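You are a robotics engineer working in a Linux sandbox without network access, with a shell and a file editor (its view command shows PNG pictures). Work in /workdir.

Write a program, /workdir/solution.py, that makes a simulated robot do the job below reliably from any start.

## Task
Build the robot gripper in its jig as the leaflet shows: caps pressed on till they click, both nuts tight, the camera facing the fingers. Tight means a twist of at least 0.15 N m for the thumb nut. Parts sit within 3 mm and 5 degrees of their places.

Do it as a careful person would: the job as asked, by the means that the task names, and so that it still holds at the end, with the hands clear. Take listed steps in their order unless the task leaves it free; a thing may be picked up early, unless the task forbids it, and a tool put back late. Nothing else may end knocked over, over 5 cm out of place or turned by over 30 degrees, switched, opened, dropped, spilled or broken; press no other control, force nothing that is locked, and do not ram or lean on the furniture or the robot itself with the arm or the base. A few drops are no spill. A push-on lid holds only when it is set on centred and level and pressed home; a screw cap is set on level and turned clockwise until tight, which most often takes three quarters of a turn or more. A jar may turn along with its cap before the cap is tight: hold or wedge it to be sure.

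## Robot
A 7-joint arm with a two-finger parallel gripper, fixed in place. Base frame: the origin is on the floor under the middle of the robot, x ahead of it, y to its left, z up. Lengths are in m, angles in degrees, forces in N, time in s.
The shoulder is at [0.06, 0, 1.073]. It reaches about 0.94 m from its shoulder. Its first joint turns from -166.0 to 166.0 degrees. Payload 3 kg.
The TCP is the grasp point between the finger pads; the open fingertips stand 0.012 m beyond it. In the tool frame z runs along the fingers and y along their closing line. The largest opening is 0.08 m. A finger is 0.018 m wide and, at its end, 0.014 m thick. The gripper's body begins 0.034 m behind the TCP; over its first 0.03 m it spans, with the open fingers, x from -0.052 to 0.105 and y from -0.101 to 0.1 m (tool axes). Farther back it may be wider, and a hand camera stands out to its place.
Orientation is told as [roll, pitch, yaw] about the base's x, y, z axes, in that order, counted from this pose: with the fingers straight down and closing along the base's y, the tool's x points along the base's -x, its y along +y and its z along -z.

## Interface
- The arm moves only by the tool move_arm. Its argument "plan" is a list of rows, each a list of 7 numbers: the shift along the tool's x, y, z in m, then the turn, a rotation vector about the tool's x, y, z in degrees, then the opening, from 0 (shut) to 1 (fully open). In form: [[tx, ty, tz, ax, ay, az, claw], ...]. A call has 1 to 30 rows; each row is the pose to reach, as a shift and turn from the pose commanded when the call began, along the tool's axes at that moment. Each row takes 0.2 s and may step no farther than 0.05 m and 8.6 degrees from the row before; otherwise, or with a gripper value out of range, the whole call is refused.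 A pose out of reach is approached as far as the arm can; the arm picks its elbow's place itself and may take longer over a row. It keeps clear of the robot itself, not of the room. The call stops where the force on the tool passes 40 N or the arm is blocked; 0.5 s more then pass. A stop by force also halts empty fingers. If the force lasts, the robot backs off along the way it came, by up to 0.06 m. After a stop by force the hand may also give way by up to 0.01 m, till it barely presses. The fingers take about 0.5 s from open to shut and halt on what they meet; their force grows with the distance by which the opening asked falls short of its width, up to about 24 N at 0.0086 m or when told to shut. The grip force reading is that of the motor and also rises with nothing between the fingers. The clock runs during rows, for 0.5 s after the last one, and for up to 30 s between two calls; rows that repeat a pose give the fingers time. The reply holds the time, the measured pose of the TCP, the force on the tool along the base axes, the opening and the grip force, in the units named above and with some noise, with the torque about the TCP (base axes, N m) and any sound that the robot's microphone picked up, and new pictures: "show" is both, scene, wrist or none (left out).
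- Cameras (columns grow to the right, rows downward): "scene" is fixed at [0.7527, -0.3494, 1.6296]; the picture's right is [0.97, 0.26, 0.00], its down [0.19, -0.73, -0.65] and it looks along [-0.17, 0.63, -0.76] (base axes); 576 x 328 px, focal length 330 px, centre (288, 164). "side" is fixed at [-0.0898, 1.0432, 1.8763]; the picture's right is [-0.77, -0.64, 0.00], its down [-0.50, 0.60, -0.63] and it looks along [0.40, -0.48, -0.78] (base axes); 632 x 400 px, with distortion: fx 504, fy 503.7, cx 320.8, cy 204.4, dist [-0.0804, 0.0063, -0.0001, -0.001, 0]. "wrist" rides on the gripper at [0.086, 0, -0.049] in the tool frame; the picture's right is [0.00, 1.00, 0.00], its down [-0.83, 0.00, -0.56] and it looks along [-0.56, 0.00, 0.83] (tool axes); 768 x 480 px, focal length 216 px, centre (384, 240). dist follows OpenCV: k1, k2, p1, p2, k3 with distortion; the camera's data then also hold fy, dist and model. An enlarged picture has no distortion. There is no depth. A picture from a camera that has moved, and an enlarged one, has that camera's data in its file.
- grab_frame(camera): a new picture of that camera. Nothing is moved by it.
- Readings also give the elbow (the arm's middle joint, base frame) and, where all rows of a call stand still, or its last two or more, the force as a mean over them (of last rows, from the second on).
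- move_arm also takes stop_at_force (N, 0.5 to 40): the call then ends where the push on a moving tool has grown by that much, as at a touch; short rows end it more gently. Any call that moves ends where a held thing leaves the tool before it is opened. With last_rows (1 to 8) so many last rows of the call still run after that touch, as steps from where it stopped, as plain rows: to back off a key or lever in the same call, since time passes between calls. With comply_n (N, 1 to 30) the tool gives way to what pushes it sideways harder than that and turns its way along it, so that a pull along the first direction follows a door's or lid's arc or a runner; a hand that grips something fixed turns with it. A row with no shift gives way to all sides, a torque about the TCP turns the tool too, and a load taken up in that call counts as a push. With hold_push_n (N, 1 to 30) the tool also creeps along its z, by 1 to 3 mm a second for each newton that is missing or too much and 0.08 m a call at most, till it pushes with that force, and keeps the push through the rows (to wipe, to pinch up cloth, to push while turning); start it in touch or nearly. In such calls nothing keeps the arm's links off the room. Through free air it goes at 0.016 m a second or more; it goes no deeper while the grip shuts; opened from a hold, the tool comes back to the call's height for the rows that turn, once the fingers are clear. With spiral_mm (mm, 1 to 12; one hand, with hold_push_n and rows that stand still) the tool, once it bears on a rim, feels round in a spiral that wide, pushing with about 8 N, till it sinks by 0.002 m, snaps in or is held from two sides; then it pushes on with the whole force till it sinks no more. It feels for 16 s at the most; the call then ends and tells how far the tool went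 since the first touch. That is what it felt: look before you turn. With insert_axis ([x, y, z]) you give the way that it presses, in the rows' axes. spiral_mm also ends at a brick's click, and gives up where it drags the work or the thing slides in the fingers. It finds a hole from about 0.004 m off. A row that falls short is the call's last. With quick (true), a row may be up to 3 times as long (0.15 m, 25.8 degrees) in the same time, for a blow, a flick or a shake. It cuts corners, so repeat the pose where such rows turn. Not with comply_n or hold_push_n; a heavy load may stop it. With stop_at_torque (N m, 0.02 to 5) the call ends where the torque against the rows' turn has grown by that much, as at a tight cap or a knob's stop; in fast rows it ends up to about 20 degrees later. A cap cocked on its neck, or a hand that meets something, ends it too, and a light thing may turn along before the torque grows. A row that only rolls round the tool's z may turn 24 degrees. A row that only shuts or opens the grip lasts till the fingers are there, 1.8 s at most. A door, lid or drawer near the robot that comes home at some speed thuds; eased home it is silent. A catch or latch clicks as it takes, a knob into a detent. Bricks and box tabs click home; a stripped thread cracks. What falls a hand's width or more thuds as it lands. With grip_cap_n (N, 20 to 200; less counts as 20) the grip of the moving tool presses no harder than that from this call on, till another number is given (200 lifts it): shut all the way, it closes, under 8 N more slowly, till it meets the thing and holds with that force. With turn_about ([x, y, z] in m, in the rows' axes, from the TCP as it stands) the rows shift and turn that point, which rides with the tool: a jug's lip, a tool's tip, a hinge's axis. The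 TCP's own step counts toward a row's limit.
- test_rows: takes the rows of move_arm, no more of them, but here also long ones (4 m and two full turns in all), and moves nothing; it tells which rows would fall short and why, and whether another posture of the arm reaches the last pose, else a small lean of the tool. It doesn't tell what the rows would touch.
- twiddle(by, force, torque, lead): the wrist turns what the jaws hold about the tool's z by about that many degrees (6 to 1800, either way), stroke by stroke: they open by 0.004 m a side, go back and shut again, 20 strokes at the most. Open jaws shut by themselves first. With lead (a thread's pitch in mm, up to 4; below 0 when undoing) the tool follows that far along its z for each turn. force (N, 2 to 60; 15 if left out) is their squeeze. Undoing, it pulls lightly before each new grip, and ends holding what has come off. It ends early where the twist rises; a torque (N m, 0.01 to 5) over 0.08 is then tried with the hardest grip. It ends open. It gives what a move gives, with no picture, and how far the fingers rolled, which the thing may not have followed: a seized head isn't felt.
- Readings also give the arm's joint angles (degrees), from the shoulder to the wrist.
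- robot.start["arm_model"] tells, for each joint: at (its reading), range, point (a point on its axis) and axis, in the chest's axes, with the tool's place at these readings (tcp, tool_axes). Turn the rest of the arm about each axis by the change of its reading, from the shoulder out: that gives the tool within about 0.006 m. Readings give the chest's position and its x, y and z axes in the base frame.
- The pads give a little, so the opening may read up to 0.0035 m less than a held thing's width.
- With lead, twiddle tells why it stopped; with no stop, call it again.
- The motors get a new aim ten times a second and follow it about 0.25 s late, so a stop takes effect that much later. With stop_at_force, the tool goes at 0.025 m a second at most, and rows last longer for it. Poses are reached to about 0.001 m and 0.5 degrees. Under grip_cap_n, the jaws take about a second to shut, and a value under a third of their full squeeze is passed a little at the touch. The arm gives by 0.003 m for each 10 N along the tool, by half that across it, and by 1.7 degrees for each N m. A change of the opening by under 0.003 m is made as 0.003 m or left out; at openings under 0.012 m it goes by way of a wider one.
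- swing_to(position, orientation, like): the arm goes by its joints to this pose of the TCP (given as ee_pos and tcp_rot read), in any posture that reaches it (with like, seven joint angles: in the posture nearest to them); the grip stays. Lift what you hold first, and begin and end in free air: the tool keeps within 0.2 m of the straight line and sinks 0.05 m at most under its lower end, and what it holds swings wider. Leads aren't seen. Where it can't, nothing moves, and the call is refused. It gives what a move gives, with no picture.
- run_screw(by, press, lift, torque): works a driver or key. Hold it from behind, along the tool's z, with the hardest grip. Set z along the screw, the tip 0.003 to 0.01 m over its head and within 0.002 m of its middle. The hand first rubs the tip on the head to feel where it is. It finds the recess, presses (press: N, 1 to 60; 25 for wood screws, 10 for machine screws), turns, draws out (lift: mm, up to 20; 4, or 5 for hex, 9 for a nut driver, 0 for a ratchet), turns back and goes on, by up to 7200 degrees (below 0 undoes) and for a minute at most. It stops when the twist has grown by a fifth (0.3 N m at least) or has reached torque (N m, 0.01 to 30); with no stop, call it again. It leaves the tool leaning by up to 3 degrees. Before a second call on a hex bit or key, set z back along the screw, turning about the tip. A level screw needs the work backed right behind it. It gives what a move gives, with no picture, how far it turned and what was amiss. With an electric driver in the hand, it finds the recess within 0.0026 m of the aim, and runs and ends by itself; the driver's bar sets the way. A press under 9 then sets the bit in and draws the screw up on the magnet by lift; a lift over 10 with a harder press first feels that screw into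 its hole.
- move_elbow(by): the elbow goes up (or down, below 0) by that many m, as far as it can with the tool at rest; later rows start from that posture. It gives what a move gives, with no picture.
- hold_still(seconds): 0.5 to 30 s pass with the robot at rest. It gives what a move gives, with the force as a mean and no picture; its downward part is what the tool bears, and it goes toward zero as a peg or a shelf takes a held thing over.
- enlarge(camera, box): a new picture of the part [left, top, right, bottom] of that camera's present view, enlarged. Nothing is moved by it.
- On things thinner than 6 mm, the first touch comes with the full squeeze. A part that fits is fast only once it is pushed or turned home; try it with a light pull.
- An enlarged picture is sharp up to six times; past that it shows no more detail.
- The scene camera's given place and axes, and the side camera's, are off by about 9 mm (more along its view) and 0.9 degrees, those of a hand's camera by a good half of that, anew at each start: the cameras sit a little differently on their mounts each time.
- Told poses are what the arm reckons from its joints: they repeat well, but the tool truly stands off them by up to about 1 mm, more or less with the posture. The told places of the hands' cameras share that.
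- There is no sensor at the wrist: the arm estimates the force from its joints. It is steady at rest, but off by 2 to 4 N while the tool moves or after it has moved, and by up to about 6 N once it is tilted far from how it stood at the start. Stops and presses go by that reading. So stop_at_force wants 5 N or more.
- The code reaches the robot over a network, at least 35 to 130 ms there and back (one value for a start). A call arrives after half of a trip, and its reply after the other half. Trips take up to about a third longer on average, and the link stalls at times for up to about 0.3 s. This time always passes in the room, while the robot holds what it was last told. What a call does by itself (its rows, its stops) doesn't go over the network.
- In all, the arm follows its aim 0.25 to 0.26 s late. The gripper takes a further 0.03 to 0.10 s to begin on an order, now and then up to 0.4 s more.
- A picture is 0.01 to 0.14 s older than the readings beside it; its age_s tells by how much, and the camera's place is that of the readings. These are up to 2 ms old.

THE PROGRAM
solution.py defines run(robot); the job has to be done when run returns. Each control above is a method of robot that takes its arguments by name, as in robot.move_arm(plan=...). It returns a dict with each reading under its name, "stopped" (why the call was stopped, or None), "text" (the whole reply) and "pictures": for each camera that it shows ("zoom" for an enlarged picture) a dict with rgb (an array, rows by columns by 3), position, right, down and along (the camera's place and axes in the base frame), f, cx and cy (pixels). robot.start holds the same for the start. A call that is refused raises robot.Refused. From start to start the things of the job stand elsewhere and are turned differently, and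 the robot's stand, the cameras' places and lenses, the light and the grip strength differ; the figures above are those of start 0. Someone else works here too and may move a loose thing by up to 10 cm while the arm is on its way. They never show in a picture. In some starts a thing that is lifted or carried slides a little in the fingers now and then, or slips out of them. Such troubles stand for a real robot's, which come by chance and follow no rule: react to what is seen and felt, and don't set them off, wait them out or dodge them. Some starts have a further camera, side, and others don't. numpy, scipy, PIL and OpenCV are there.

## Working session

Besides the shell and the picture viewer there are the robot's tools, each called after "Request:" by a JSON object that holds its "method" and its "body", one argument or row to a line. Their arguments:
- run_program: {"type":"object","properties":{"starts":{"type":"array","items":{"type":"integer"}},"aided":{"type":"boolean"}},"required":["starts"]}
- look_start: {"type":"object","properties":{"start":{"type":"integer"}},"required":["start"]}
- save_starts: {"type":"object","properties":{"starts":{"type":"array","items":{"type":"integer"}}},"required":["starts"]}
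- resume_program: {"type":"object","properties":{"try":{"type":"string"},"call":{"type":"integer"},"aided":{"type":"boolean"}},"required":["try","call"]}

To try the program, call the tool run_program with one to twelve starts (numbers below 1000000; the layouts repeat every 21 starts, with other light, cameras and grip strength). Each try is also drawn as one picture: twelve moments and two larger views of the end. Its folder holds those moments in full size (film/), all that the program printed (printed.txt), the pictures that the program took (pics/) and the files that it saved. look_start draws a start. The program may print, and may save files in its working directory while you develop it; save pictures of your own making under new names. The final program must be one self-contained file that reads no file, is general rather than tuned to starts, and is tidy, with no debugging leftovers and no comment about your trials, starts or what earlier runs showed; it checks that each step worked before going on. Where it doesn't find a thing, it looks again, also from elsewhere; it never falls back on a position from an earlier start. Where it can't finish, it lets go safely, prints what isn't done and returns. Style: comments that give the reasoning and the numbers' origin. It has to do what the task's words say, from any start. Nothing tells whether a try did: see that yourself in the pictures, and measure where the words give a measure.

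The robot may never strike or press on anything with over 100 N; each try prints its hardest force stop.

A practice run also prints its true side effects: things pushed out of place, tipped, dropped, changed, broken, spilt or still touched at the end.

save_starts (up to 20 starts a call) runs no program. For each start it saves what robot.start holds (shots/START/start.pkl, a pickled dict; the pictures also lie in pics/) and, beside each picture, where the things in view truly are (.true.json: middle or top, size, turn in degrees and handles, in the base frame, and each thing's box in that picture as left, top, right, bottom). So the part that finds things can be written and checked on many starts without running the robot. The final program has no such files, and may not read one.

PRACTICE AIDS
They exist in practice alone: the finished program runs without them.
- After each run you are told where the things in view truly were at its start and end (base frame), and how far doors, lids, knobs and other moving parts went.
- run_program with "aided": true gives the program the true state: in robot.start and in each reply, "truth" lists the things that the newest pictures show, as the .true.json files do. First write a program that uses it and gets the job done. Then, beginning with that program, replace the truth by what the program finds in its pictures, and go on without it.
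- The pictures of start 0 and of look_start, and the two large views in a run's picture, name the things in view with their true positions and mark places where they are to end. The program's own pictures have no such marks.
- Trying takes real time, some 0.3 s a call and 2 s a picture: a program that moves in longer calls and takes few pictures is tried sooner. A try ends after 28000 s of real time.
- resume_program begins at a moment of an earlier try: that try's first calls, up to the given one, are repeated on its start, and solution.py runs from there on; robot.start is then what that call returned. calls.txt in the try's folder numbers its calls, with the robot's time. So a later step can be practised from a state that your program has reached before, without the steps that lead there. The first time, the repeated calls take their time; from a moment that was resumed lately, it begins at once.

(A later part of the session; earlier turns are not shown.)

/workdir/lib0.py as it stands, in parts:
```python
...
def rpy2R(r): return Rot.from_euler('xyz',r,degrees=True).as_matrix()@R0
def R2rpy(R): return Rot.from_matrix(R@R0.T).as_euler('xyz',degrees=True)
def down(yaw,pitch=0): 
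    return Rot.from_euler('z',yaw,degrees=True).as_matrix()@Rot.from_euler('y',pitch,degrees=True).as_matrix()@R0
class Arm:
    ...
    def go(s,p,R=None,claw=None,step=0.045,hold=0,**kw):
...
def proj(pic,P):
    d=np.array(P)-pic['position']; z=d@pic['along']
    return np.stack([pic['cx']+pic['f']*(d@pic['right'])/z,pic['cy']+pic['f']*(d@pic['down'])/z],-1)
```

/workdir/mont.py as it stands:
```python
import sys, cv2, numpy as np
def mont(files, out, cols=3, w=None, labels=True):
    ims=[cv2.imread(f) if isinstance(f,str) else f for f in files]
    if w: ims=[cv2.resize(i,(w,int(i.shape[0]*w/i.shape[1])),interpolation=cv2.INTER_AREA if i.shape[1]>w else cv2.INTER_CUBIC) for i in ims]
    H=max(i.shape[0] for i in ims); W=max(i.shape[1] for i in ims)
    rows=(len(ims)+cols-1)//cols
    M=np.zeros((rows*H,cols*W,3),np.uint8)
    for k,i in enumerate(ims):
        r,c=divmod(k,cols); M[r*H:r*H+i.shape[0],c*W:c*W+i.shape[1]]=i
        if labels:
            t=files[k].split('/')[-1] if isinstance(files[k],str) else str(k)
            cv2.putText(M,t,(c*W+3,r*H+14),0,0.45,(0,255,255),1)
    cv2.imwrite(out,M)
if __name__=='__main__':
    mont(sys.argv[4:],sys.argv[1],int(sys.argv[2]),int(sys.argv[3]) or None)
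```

View /workdir/v/a.png

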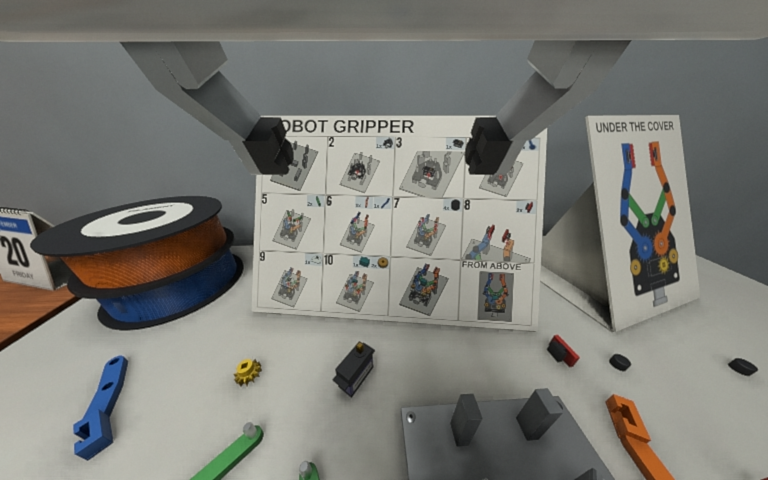

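View /workdir/v/b.png

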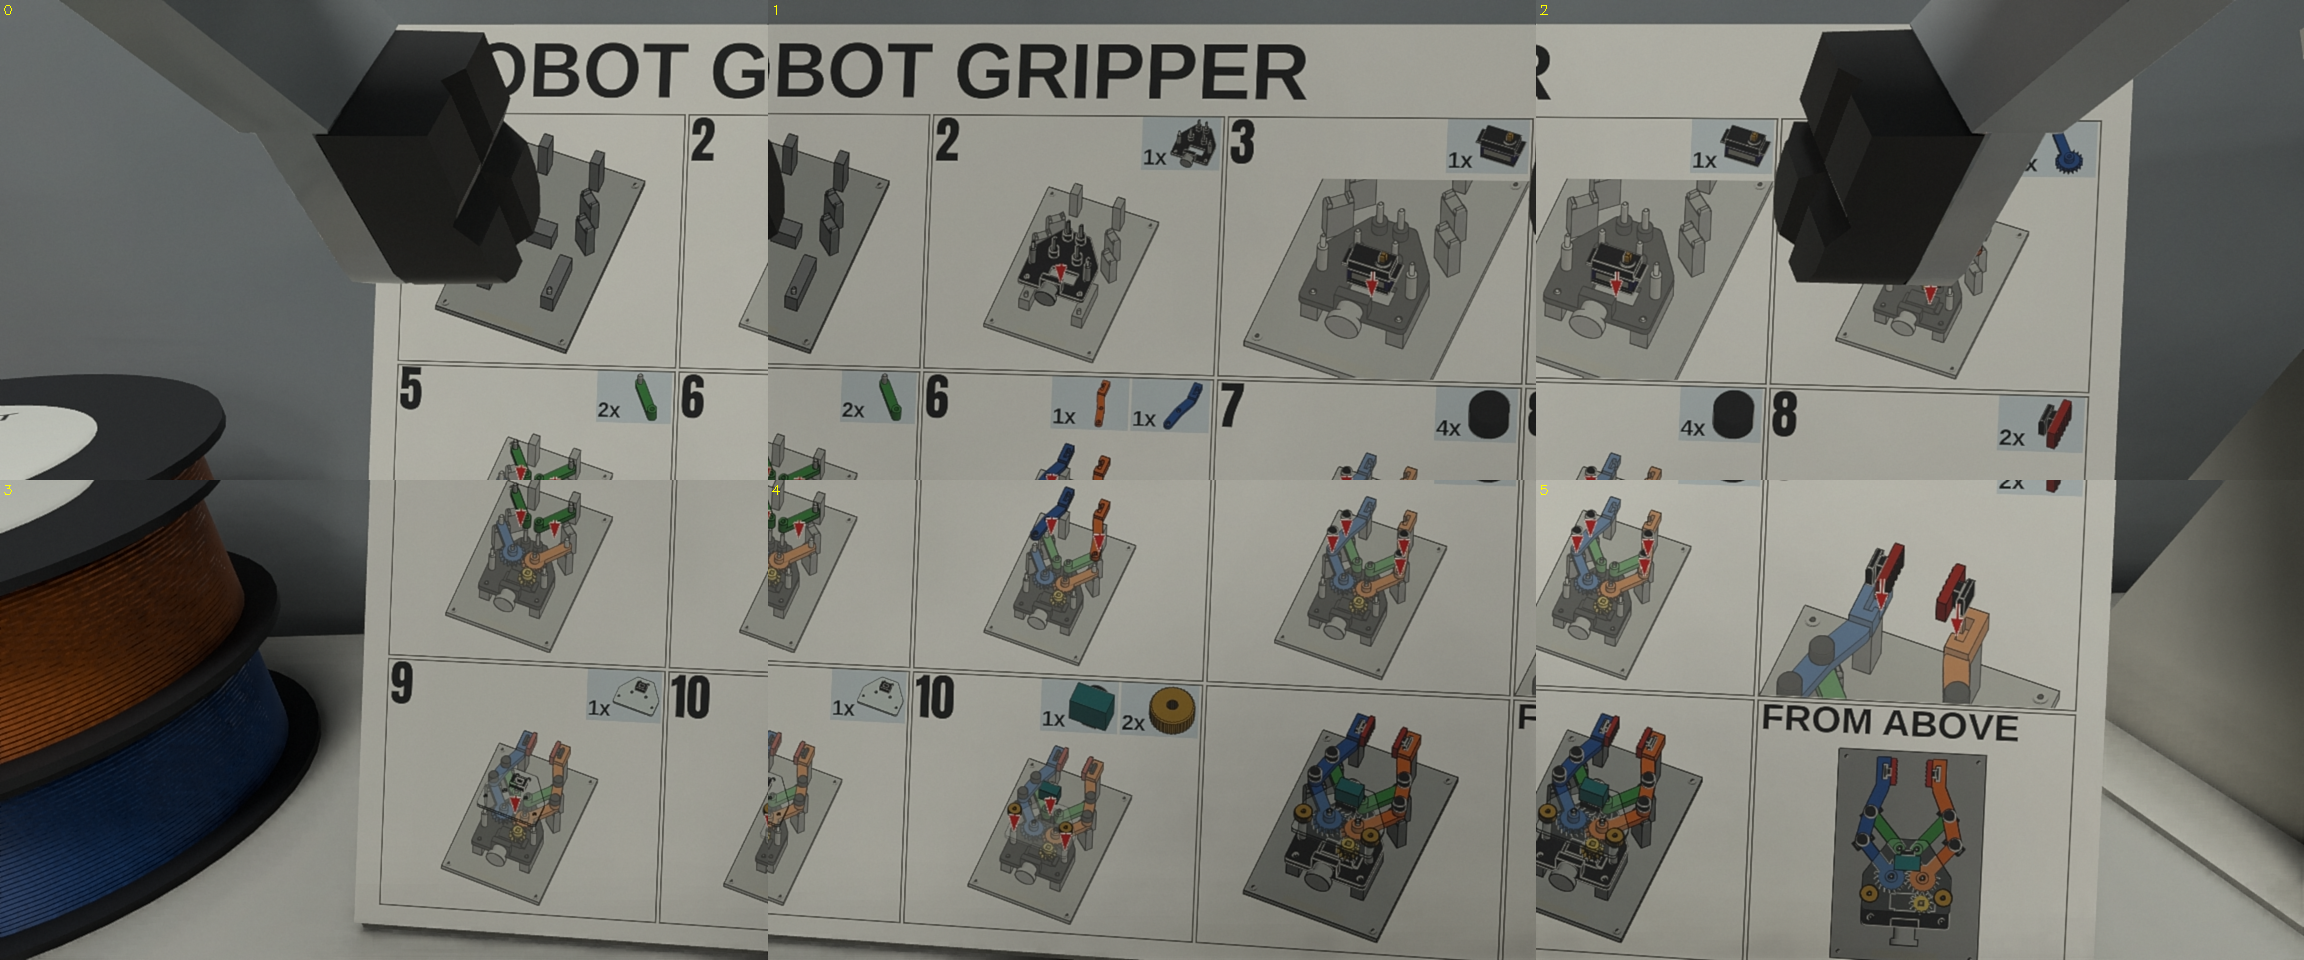

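View /workdir/v/c.png

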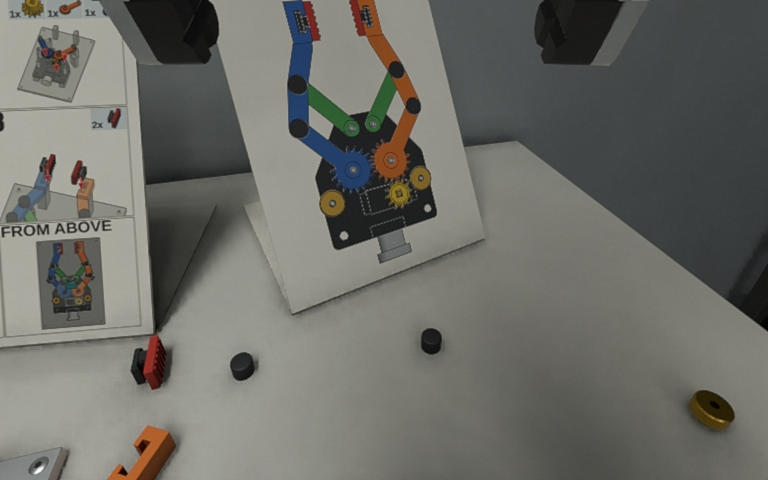

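```bash
cd /workdir; cat >> lib0.py <<'E'
CAM=np.array([0.086,0,-0.049])
def zoom_at(robot,pic,P,half):
    uv=proj(pic,P); d=(np.array(P)-pic['position'])@pic['along']
    r=np.linalg.norm(np.array(P)-pic['position'])
    h=max(40,half*pic['f']/d*r/d); w=h*1.6
    u=min(max(uv[0],w),768-w); v=min(max(uv[1],h),480-h)
    return robot.enlarge(camera='wrist',box=[float(u-w),float(v-h),float(u+w),float(v+h)])['pictures']['zoom']
def campic(a):
    R=rpy2R(a.last['tcp_rot']); s,c=np.sin(np.radians(34.1)),np.cos(np.radians(34.1))
    return dict(position=np.array(a.last['ee_pos'])+R@CAM,right=R@[0,1,0],down=R@[-c,0,-s],along=R@[-s,0,c],f=216.3,cx=384,cy=240)
E
cat lib0.py > solution.py; cat >> solution.py <<'E'
import time,os
def run(robot):
    a=Arm(robot); out={}
    t0=time.time(); print(os.getcwd())
    n=np.array([0.752,0.659,0]); t=np.array([0.659,-0.752,0])
    def snap(name,P,half):
        z=zoom_at(robot,campic(a),P,half); z['ee']=a.last['ee_pos']; z['rot']=a.last['tcp_rot']; z['q']=a.last['joint angles']
        out.setdefault(name,[]).append(z)
    def view(name,P,yaw,back,h,half,pitch=0):
        R=down(yaw,pitch); f=np.array([np.cos(np.radians(yaw)),np.sin(np.radians(yaw)),0])
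        c=np.array(P)-f*back+[0,0,h]
        p=c-R@CAM
        # split big turns
        cur=R2rpy(a.R)[2]
        while abs(yaw-a.yaw)>120:
            a.yaw+=np.sign(yaw-a.yaw)*100; a.go(a.p,down(a.yaw))
        a.yaw=yaw
        r=a.go(p,R,hold=2)
        e=np.linalg.norm(np.array(r['ee_pos'])-p)
        if e>0.003: print('short',name,yaw,e)
        snap(name,P,half)
    a.yaw=0
    # leaflet close
    R=down(41,-35); c=np.array([0.50,0.46,1.0])
    a.go(c-R@CAM+[0,0,0.05],R); a.yaw=41
    c=np.array([0.575,0.41,0.98]); r=a.go(c-R@CAM,R,hold=2,show='wrist'); out['leaf']=[r['pictures']['wrist']]
    for b in ([300,190,428,270],[300,110,428,190],[390,110,518,190]):
        out['leaf'].append(robot.enlarge(camera='wrist',box=b)['pictures']['zoom'])
    R=down(20,-25); c=np.array([0.80,0.22,0.98]); r=a.go(c-R@CAM,R,hold=2,show='wrist'); out['leaf'].append(r['pictures']['wrist'])
    for b in ([250,100,500,260],[250,200,500,360]):
        out['leaf'].append(robot.enlarge(camera='wrist',box=b)['pictures']['zoom'])
    a.yaw=20
    print('t',time.time()-t0)
    J=[0.557,0.385,0.76]
    a.go([0.6,0.35,1.0],down(41))
    for yaw,back,h in [(41,0.1,0.22),(-49,0.0,0.2),(-49,0.15,0.2),(41,0.18,0.14),(131,0.15,0.2),(131,0.0,0.2),(190,0.05,0.22)]:
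        view('jig',J,yaw,back,h,0.12)
    print('t',time.time()-t0)
    things=[('frame',[0.326,0.527,0.76],0.075),('plate',[0.255,0.62,0.74],0.04),('camera',[0.202,0.664,0.753],0.025),('fingerB',[0.394,0.757,0.743],0.055),
      ('pinion',[0.504,0.673,0.744],0.02),('guide',[0.457,0.607,0.748],0.04),('servo',[0.586,0.575,0.76],0.035),('gearB',[0.423,0.38,0.748],0.045),
      ('gearO',[0.511,0.177,0.748],0.045),('cap',[0.481,0.23,0.741],0.02),('cover',[0.668,0.181,0.745],0.06),('pad',[0.734,0.253,0.745],0.02)]
    k=0
    for name,P,half in things:
        vs=[(-40,0.15,0.125),(-40,0.03,0.13),(41,0.15,0.125),(130,0.15,0.125),(130,0.03,0.13),(200,0.13,0.125)]
        if name in('fingerB','pinion','servo'): vs=[(-40,0.15,0.125),(-40,0.06,0.13),(41,0.15,0.125),(41,0.08,0.13),(130,0.15,0.125),(130,0.06,0.13)]
        if name in('servo',): vs=[(-10,0.17,0.125),(-10,0.12,0.15),(41,0.15,0.125),(41,0.10,0.15),(90,0.17,0.125),(90,0.12,0.15)]
        if name in('pinion',): vs=[(-10,0.15,0.125),(-10,0.1,0.14),(41,0.15,0.125),(41,0.10,0.14),(100,0.15,0.125),(100,0.10,0.14)]
        if name in('fingerB',): vs=[(20,0.15,0.125),(20,0.1,0.14),(41,0.15,0.125),(80,0.10,0.14),(120,0.15,0.125),(120,0.08,0.14)]
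        if k%2==0: vs=vs[::-1]
        k+=1
        for yaw,back,h in vs: view(name,P,yaw,back,h+0.02,half)
        print(name,'t',time.time()-t0)
    pickle.dump(out,open('survey0.pkl','wb'))
E
```

```text
(no output)
```

Request:
{"method": "run_program", "body": {
  "starts": [0]
}}

```text
start 0: the program ran to its end; ended at 197 s after 167 calls; force stops 0; side effects: none; picture: runs/004_start0/film.png
truly, at the start (base frame, m): gripper frame middle [0.326, 0.527, 0.764], turned -72.0 degrees; servo middle [0.586, 0.575, 0.76], turned 7.0 degrees; pinion middle [0.504, 0.673, 0.744], turned -120.0 degrees; gear link middle [0.423, 0.38, 0.748], turned 31.0 degrees; guide link middle [0.457, 0.607, 0.748], turned -2.0 degrees; finger middle [0.394, 0.757, 0.743], turned -176.0 degrees; finger pad middle [0.734, 0.253, 0.745], turned 159.0 degrees; gear link middle [0.511, 0.177, 0.748], turned 47.0 degrees; guide link middle [0.496, 0.519, 0.748], turned 71.0 degrees; finger middle [0.7, 0.323, 0.743], turned -74.0 degrees; finger pad middle [0.774, 0.402, 0.745], turned 140.0 degrees; cover middle [0.668, 0.181, 0.745], turned -53.0 degrees; wrist camera middle [0.202, 0.664, 0.753], turned -116.0 degrees; pin cap middle [0.481, 0.23, 0.741], turned 2.0 degrees; pin cap middle [0.899, 0.234, 0.741], turned 32.0 degrees; pin cap middle [0.809, 0.344, 0.741], turned 49.0 degrees
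truly, at the end (base frame, m): gripper frame middle [0.326, 0.527, 0.764], turned -72.0 degrees; servo middle [0.586, 0.575, 0.76], turned 7.0 degrees; pinion middle [0.504, 0.673, 0.744], turned -120.0 degrees; gear link middle [0.423, 0.38, 0.748], turned 31.0 degrees; guide link middle [0.457, 0.607, 0.748], turned -2.0 degrees; finger middle [0.394, 0.757, 0.743], turned -176.0 degrees; finger pad middle [0.734, 0.253, 0.745], turned 159.0 degrees; gear link middle [0.511, 0.177, 0.748], turned 47.0 degrees; guide link middle [0.496, 0.519, 0.748], turned 71.0 degrees; finger middle [0.7, 0.323, 0.743], turned -74.0 degrees; finger pad middle [0.774, 0.402, 0.745], turned 140.0 degrees; cover middle [0.668, 0.181, 0.745], turned -53.0 degrees; wrist camera middle [0.202, 0.664, 0.753], turned -116.0 degrees; pin cap middle [0.481, 0.23, 0.741], turned 2.0 degrees; pin cap middle [0.899, 0.234, 0.741], turned 32.0 degrees; pin cap middle [0.809, 0.344, 0.741], turned 49.0 degrees
/workdir/runs/004_start0
t 14.438032627105713
t 40.77789306640625
frame t 60.53201913833618
plate t 80.83960247039795
camera t 99.57079768180847
short fingerB 20 0.014982064559034808
short fingerB 41 0.015946360132434542
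short fingerB 80 0.015214201241300246
short fingerB 120 0.01507806424607938
short fingerB 120 0.02612550962243483
fingerB t 116.10895442962646
short pinion 100 0.02635544208319255
short pinion 100 0.025842058628912173
short pinion 41 0.02561129281572897
short pinion 41 0.026047791629284556
short pinion -10 0.0262543165595903
short pinion -10 0.025833409841139236
pinion t 132.4477095603943
short guide -40 0.026332199825059664
short guide -40 0.02589266428684404
short guide 41 0.026008474408778827
short guide 130 0.025787763136362562
short guide 130 0.02627307854002817
short guide 200 0.02600759664596623
guide t 151.84310007095337
short servo 90 0.02570855888609849
short servo 90 0.025871412794820338
short servo 41 0.026210193380149963
short servo 41 0.02610858123330957
short servo -10 0.02627994081550291
short servo -10 0.026259630033079674
servo t 170.02540850639343
short gearB -40 0.026224434400137428
short gearB -40 0.026537549619967172
short gearB 41 0.026548262394381593
short gearB 130 0.02596843174181187
short gearB 130 0.02565967864070976
short gearB 200 0.025780539113698684
gearB t 189.19666814804077
short gearO 200 0.026198312132919163
short gearO 130 0.026017828934439973
short gearO 130 0.026218496496892462
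short gearO 41 0.026265992035719266
short gearO -40 0.025915972796224863
short gearO -40 0.025710446871860783
gearO t 207.61140847206116
short cap -40 0.02585763287022425
short cap -40 0.02655337722530392
short cap 41 0.025806136868869255
short cap 130 0.02529536637032277
short cap 130 0.026134569768394265
short cap 200 0.02568666121511414
cap t 226.07235670089722
short cover 200 0.025973083690919486
short cover 130 0.02593651136704833
short cover 130 0.025992326328770698
short cover 41 0.026319991107940057
short cover -40 0.02564985394545294
short cover -40 0.02586472543853726
cover t 243.90548849105835
short pad -40 0.025442850965779924
short pad -40 0.025835165689319227
short pad 41 0.025601190662865952
short pad 130 0.025483709683973337
short pad 130 0.0260566469843131
short pad 200 0.025911333391211832
pad t 262.64425897598267
```

```bash
cd /workdir; ls runs/004_start0; python3 - <<'E'
import cv2,pickle
from mont import mont
S=pickle.load(open('runs/004_start0/survey0.pkl','rb'))
g=lambda p:p['rgb'][::-1,::-1,::-1].copy()
mont([g(S['leaf'][k]) for k in (1,2,5,6)],'v/a.png',2)
mont([g(p) for p in S['jig'][:6]],'v/b.png',2)
E
```

```text
calls.txt
film
film.png
pics
printed.txt
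solution.py
survey0.pkl
```

View /workdir/v/a.png

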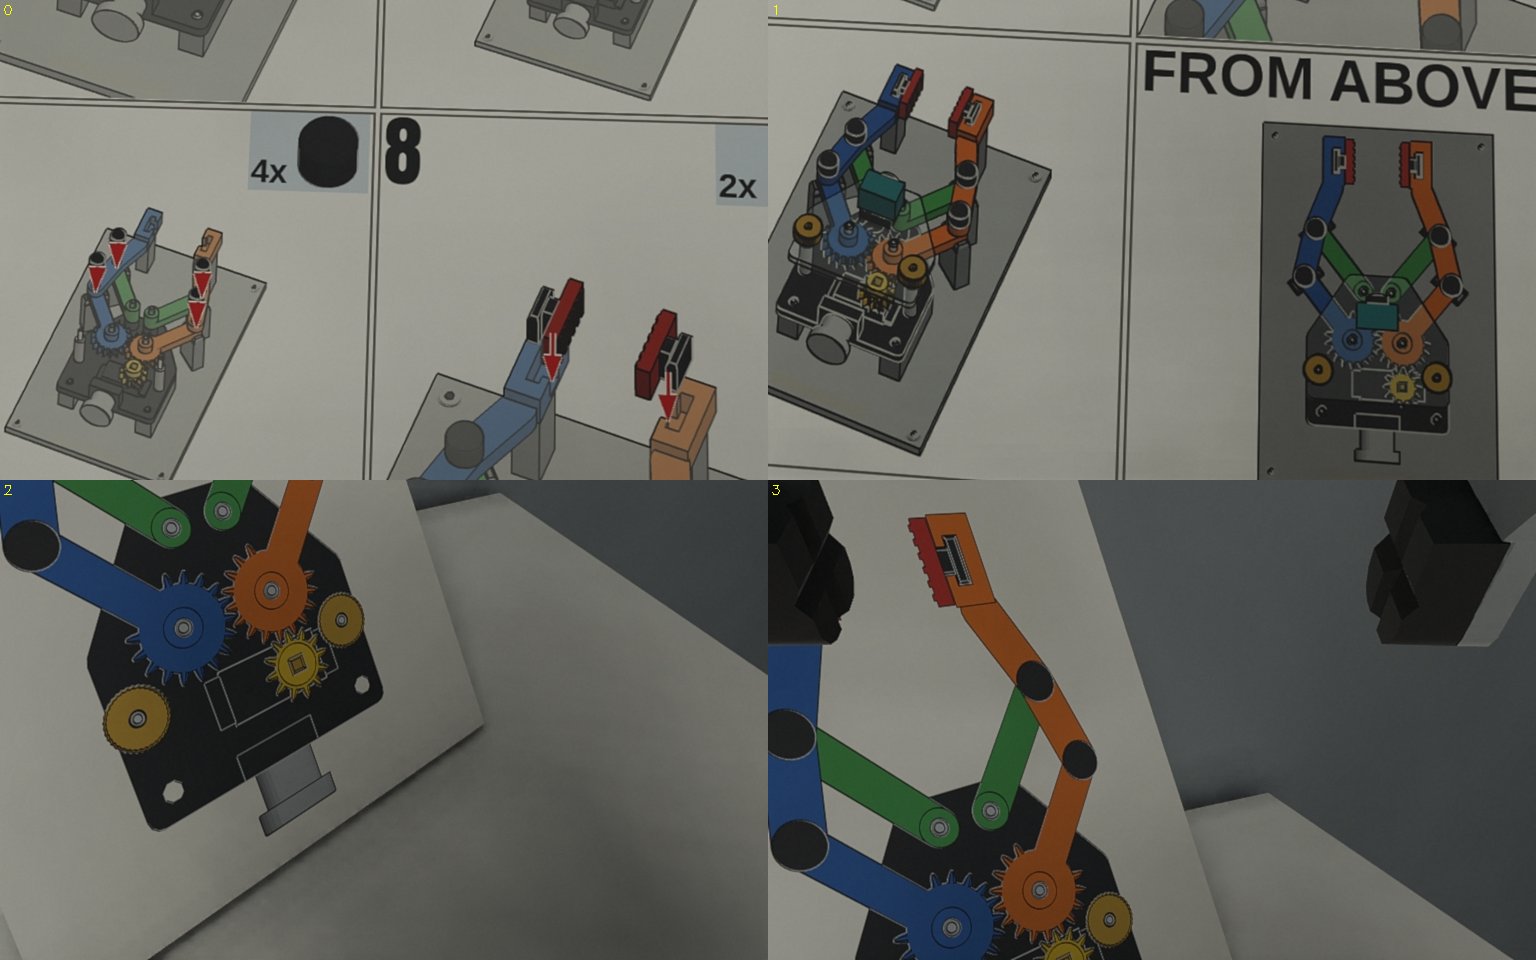

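View /workdir/v/b.png

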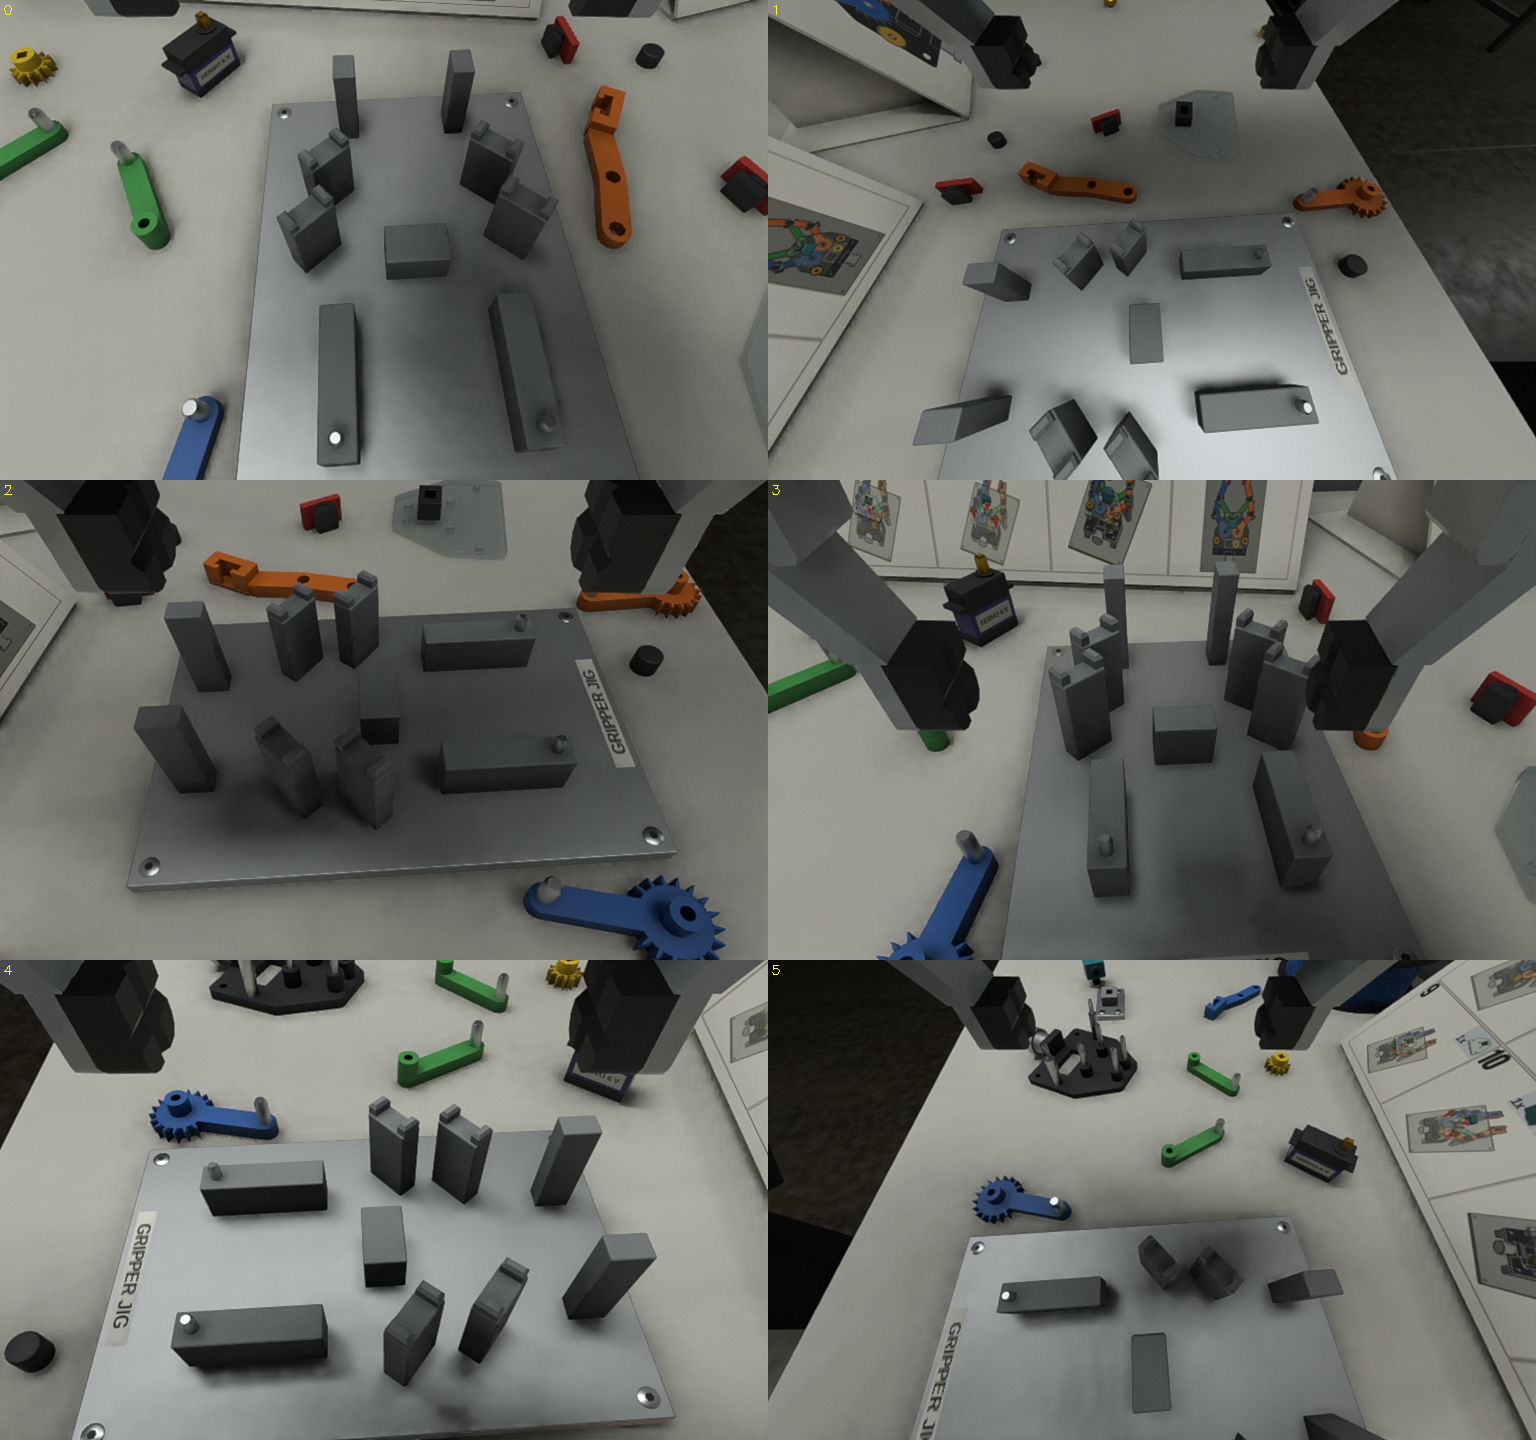

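```bash
cd /workdir; python3 - <<'E'
import cv2,pickle
from mont import mont
S=pickle.load(open('runs/004_start0/survey0.pkl','rb'))
g=lambda p:p['rgb'][::-1,::-1,::-1].copy()
mont([g(p)[:,84:684] for p in S['frame']],'v/a.png',3)
mont([g(p)[:,144:624] for n in ('plate','camera') for p in S[n][::2]]+[g(p)[:,144:624] for n in ('servo',) for p in S[n][:6:2]],'v/b.png',3)
E
```

```text
(no output)
```

View /workdir/v/a.png

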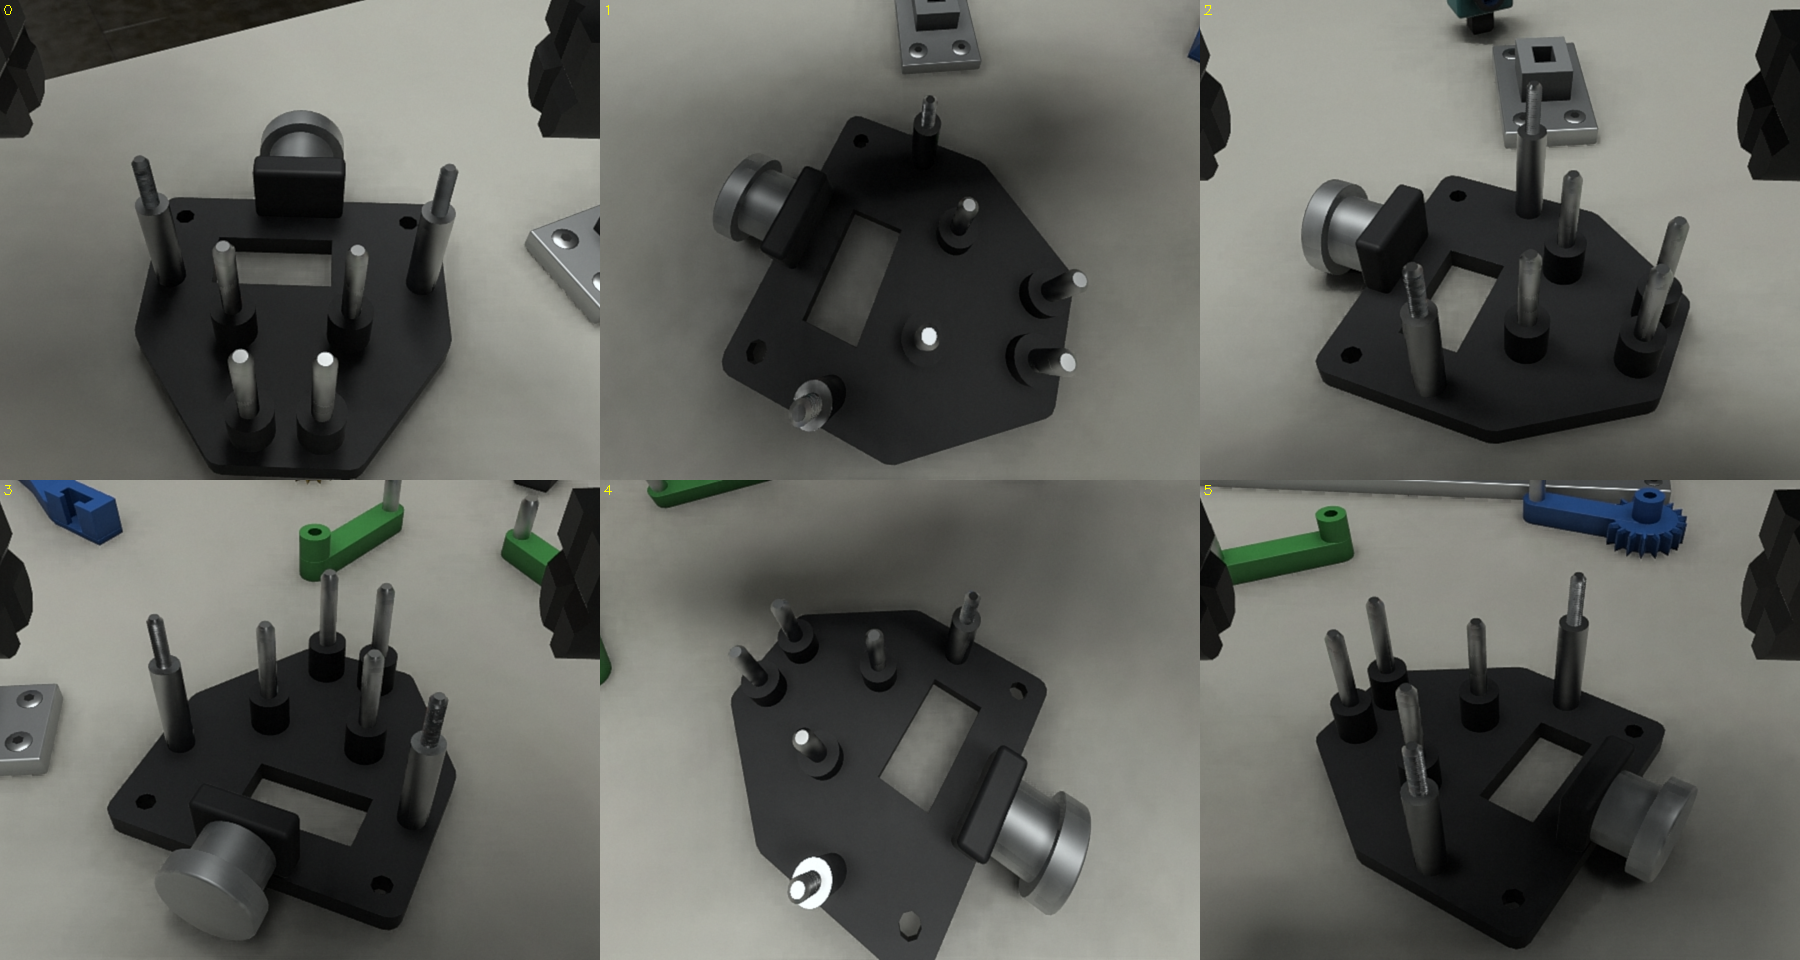

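View /workdir/v/b.png

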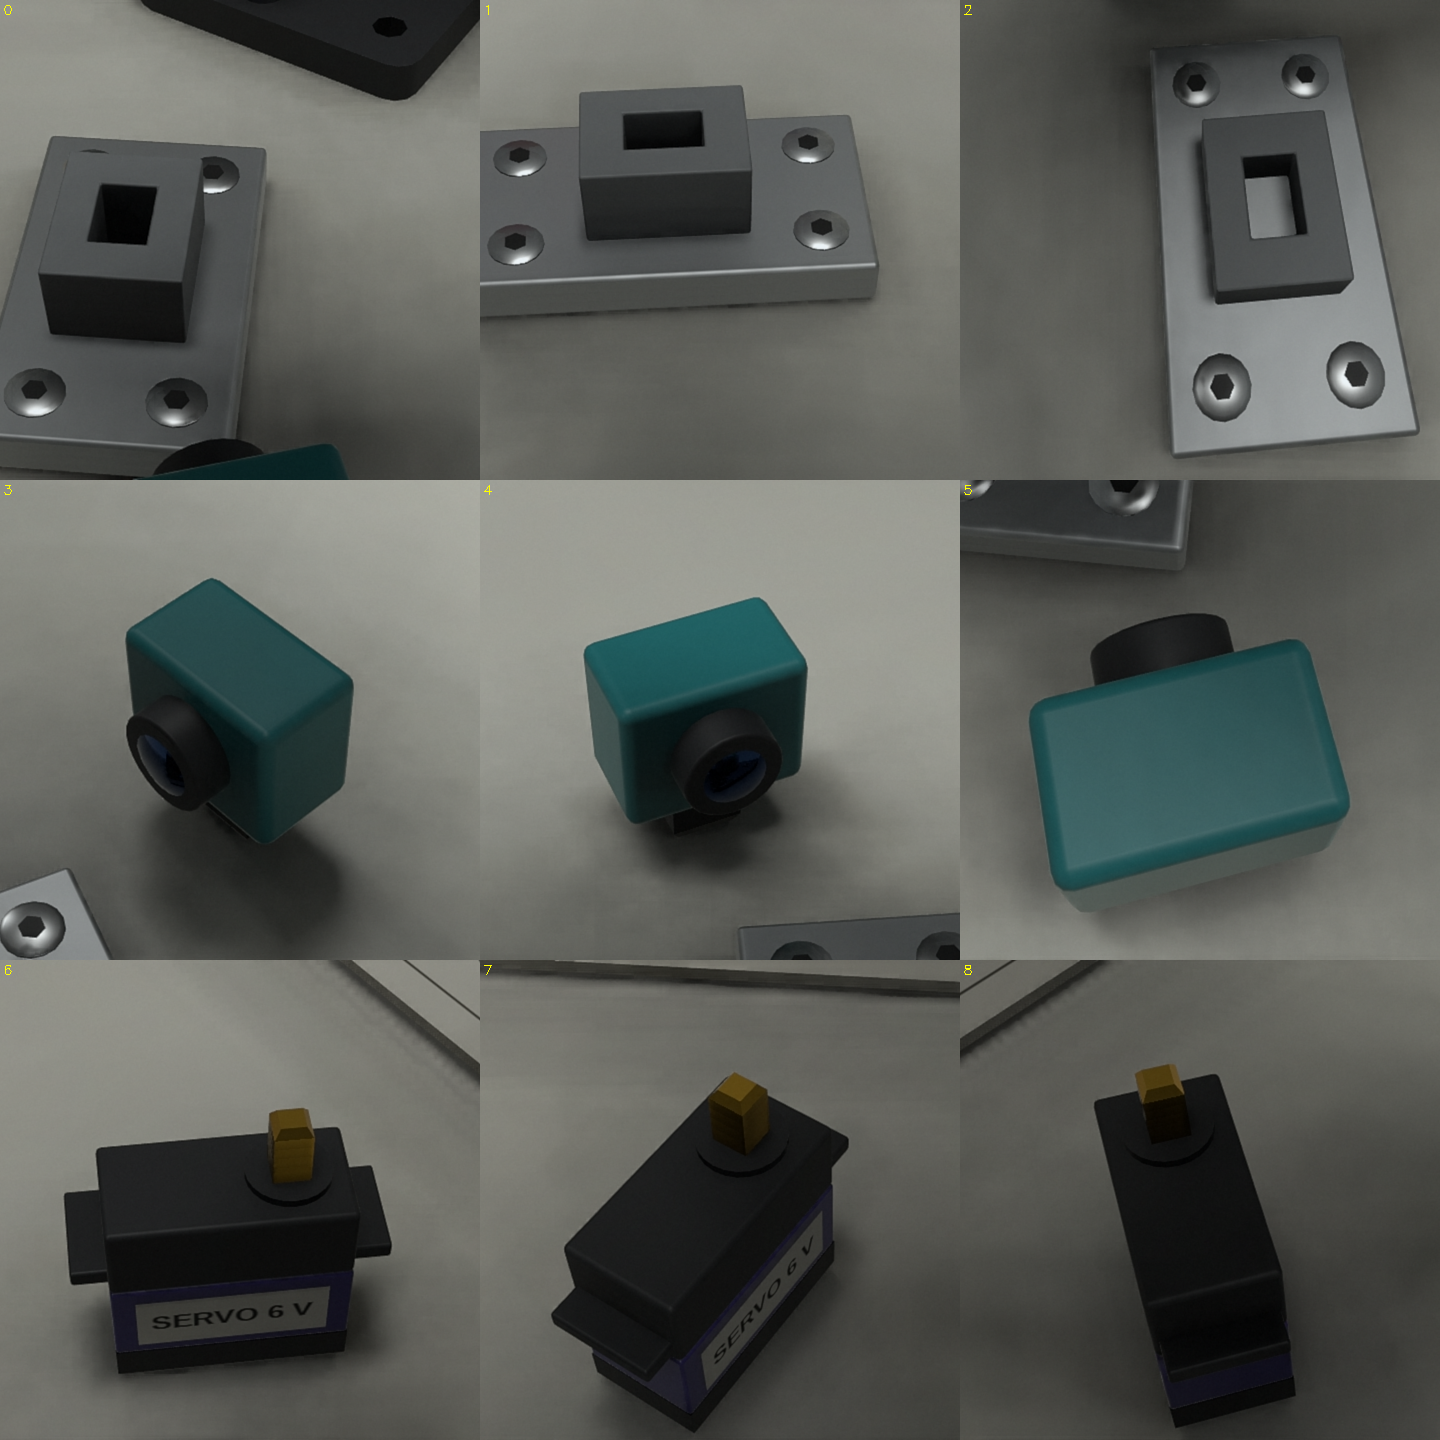

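```bash
cd /workdir; python3 - <<'E'
import cv2,pickle
from mont import mont
S=pickle.load(open('runs/004_start0/survey0.pkl','rb'))
g=lambda p:p['rgb'][::-1,::-1,::-1].copy()
L=[('fingerB',(0,3,5)),('pinion',(0,1,4)),('guide',(0,1,2)),('gearB',(1,2,4)),('gearO',(1,3,4)),('cap',(0,)),('pad',(0,1,2,3,4))]
mont([g(S[n][k])[:,134:634] for n,ks in L[:4] for k in ks],'v/a.png',4,w=440)
mont([g(S[n][k])[:,134:634] for n,ks in L[4:]+[('cover',(0,1,4))] for k in ks],'v/b.png',4,w=440)
E
```

```text
(no output)
```

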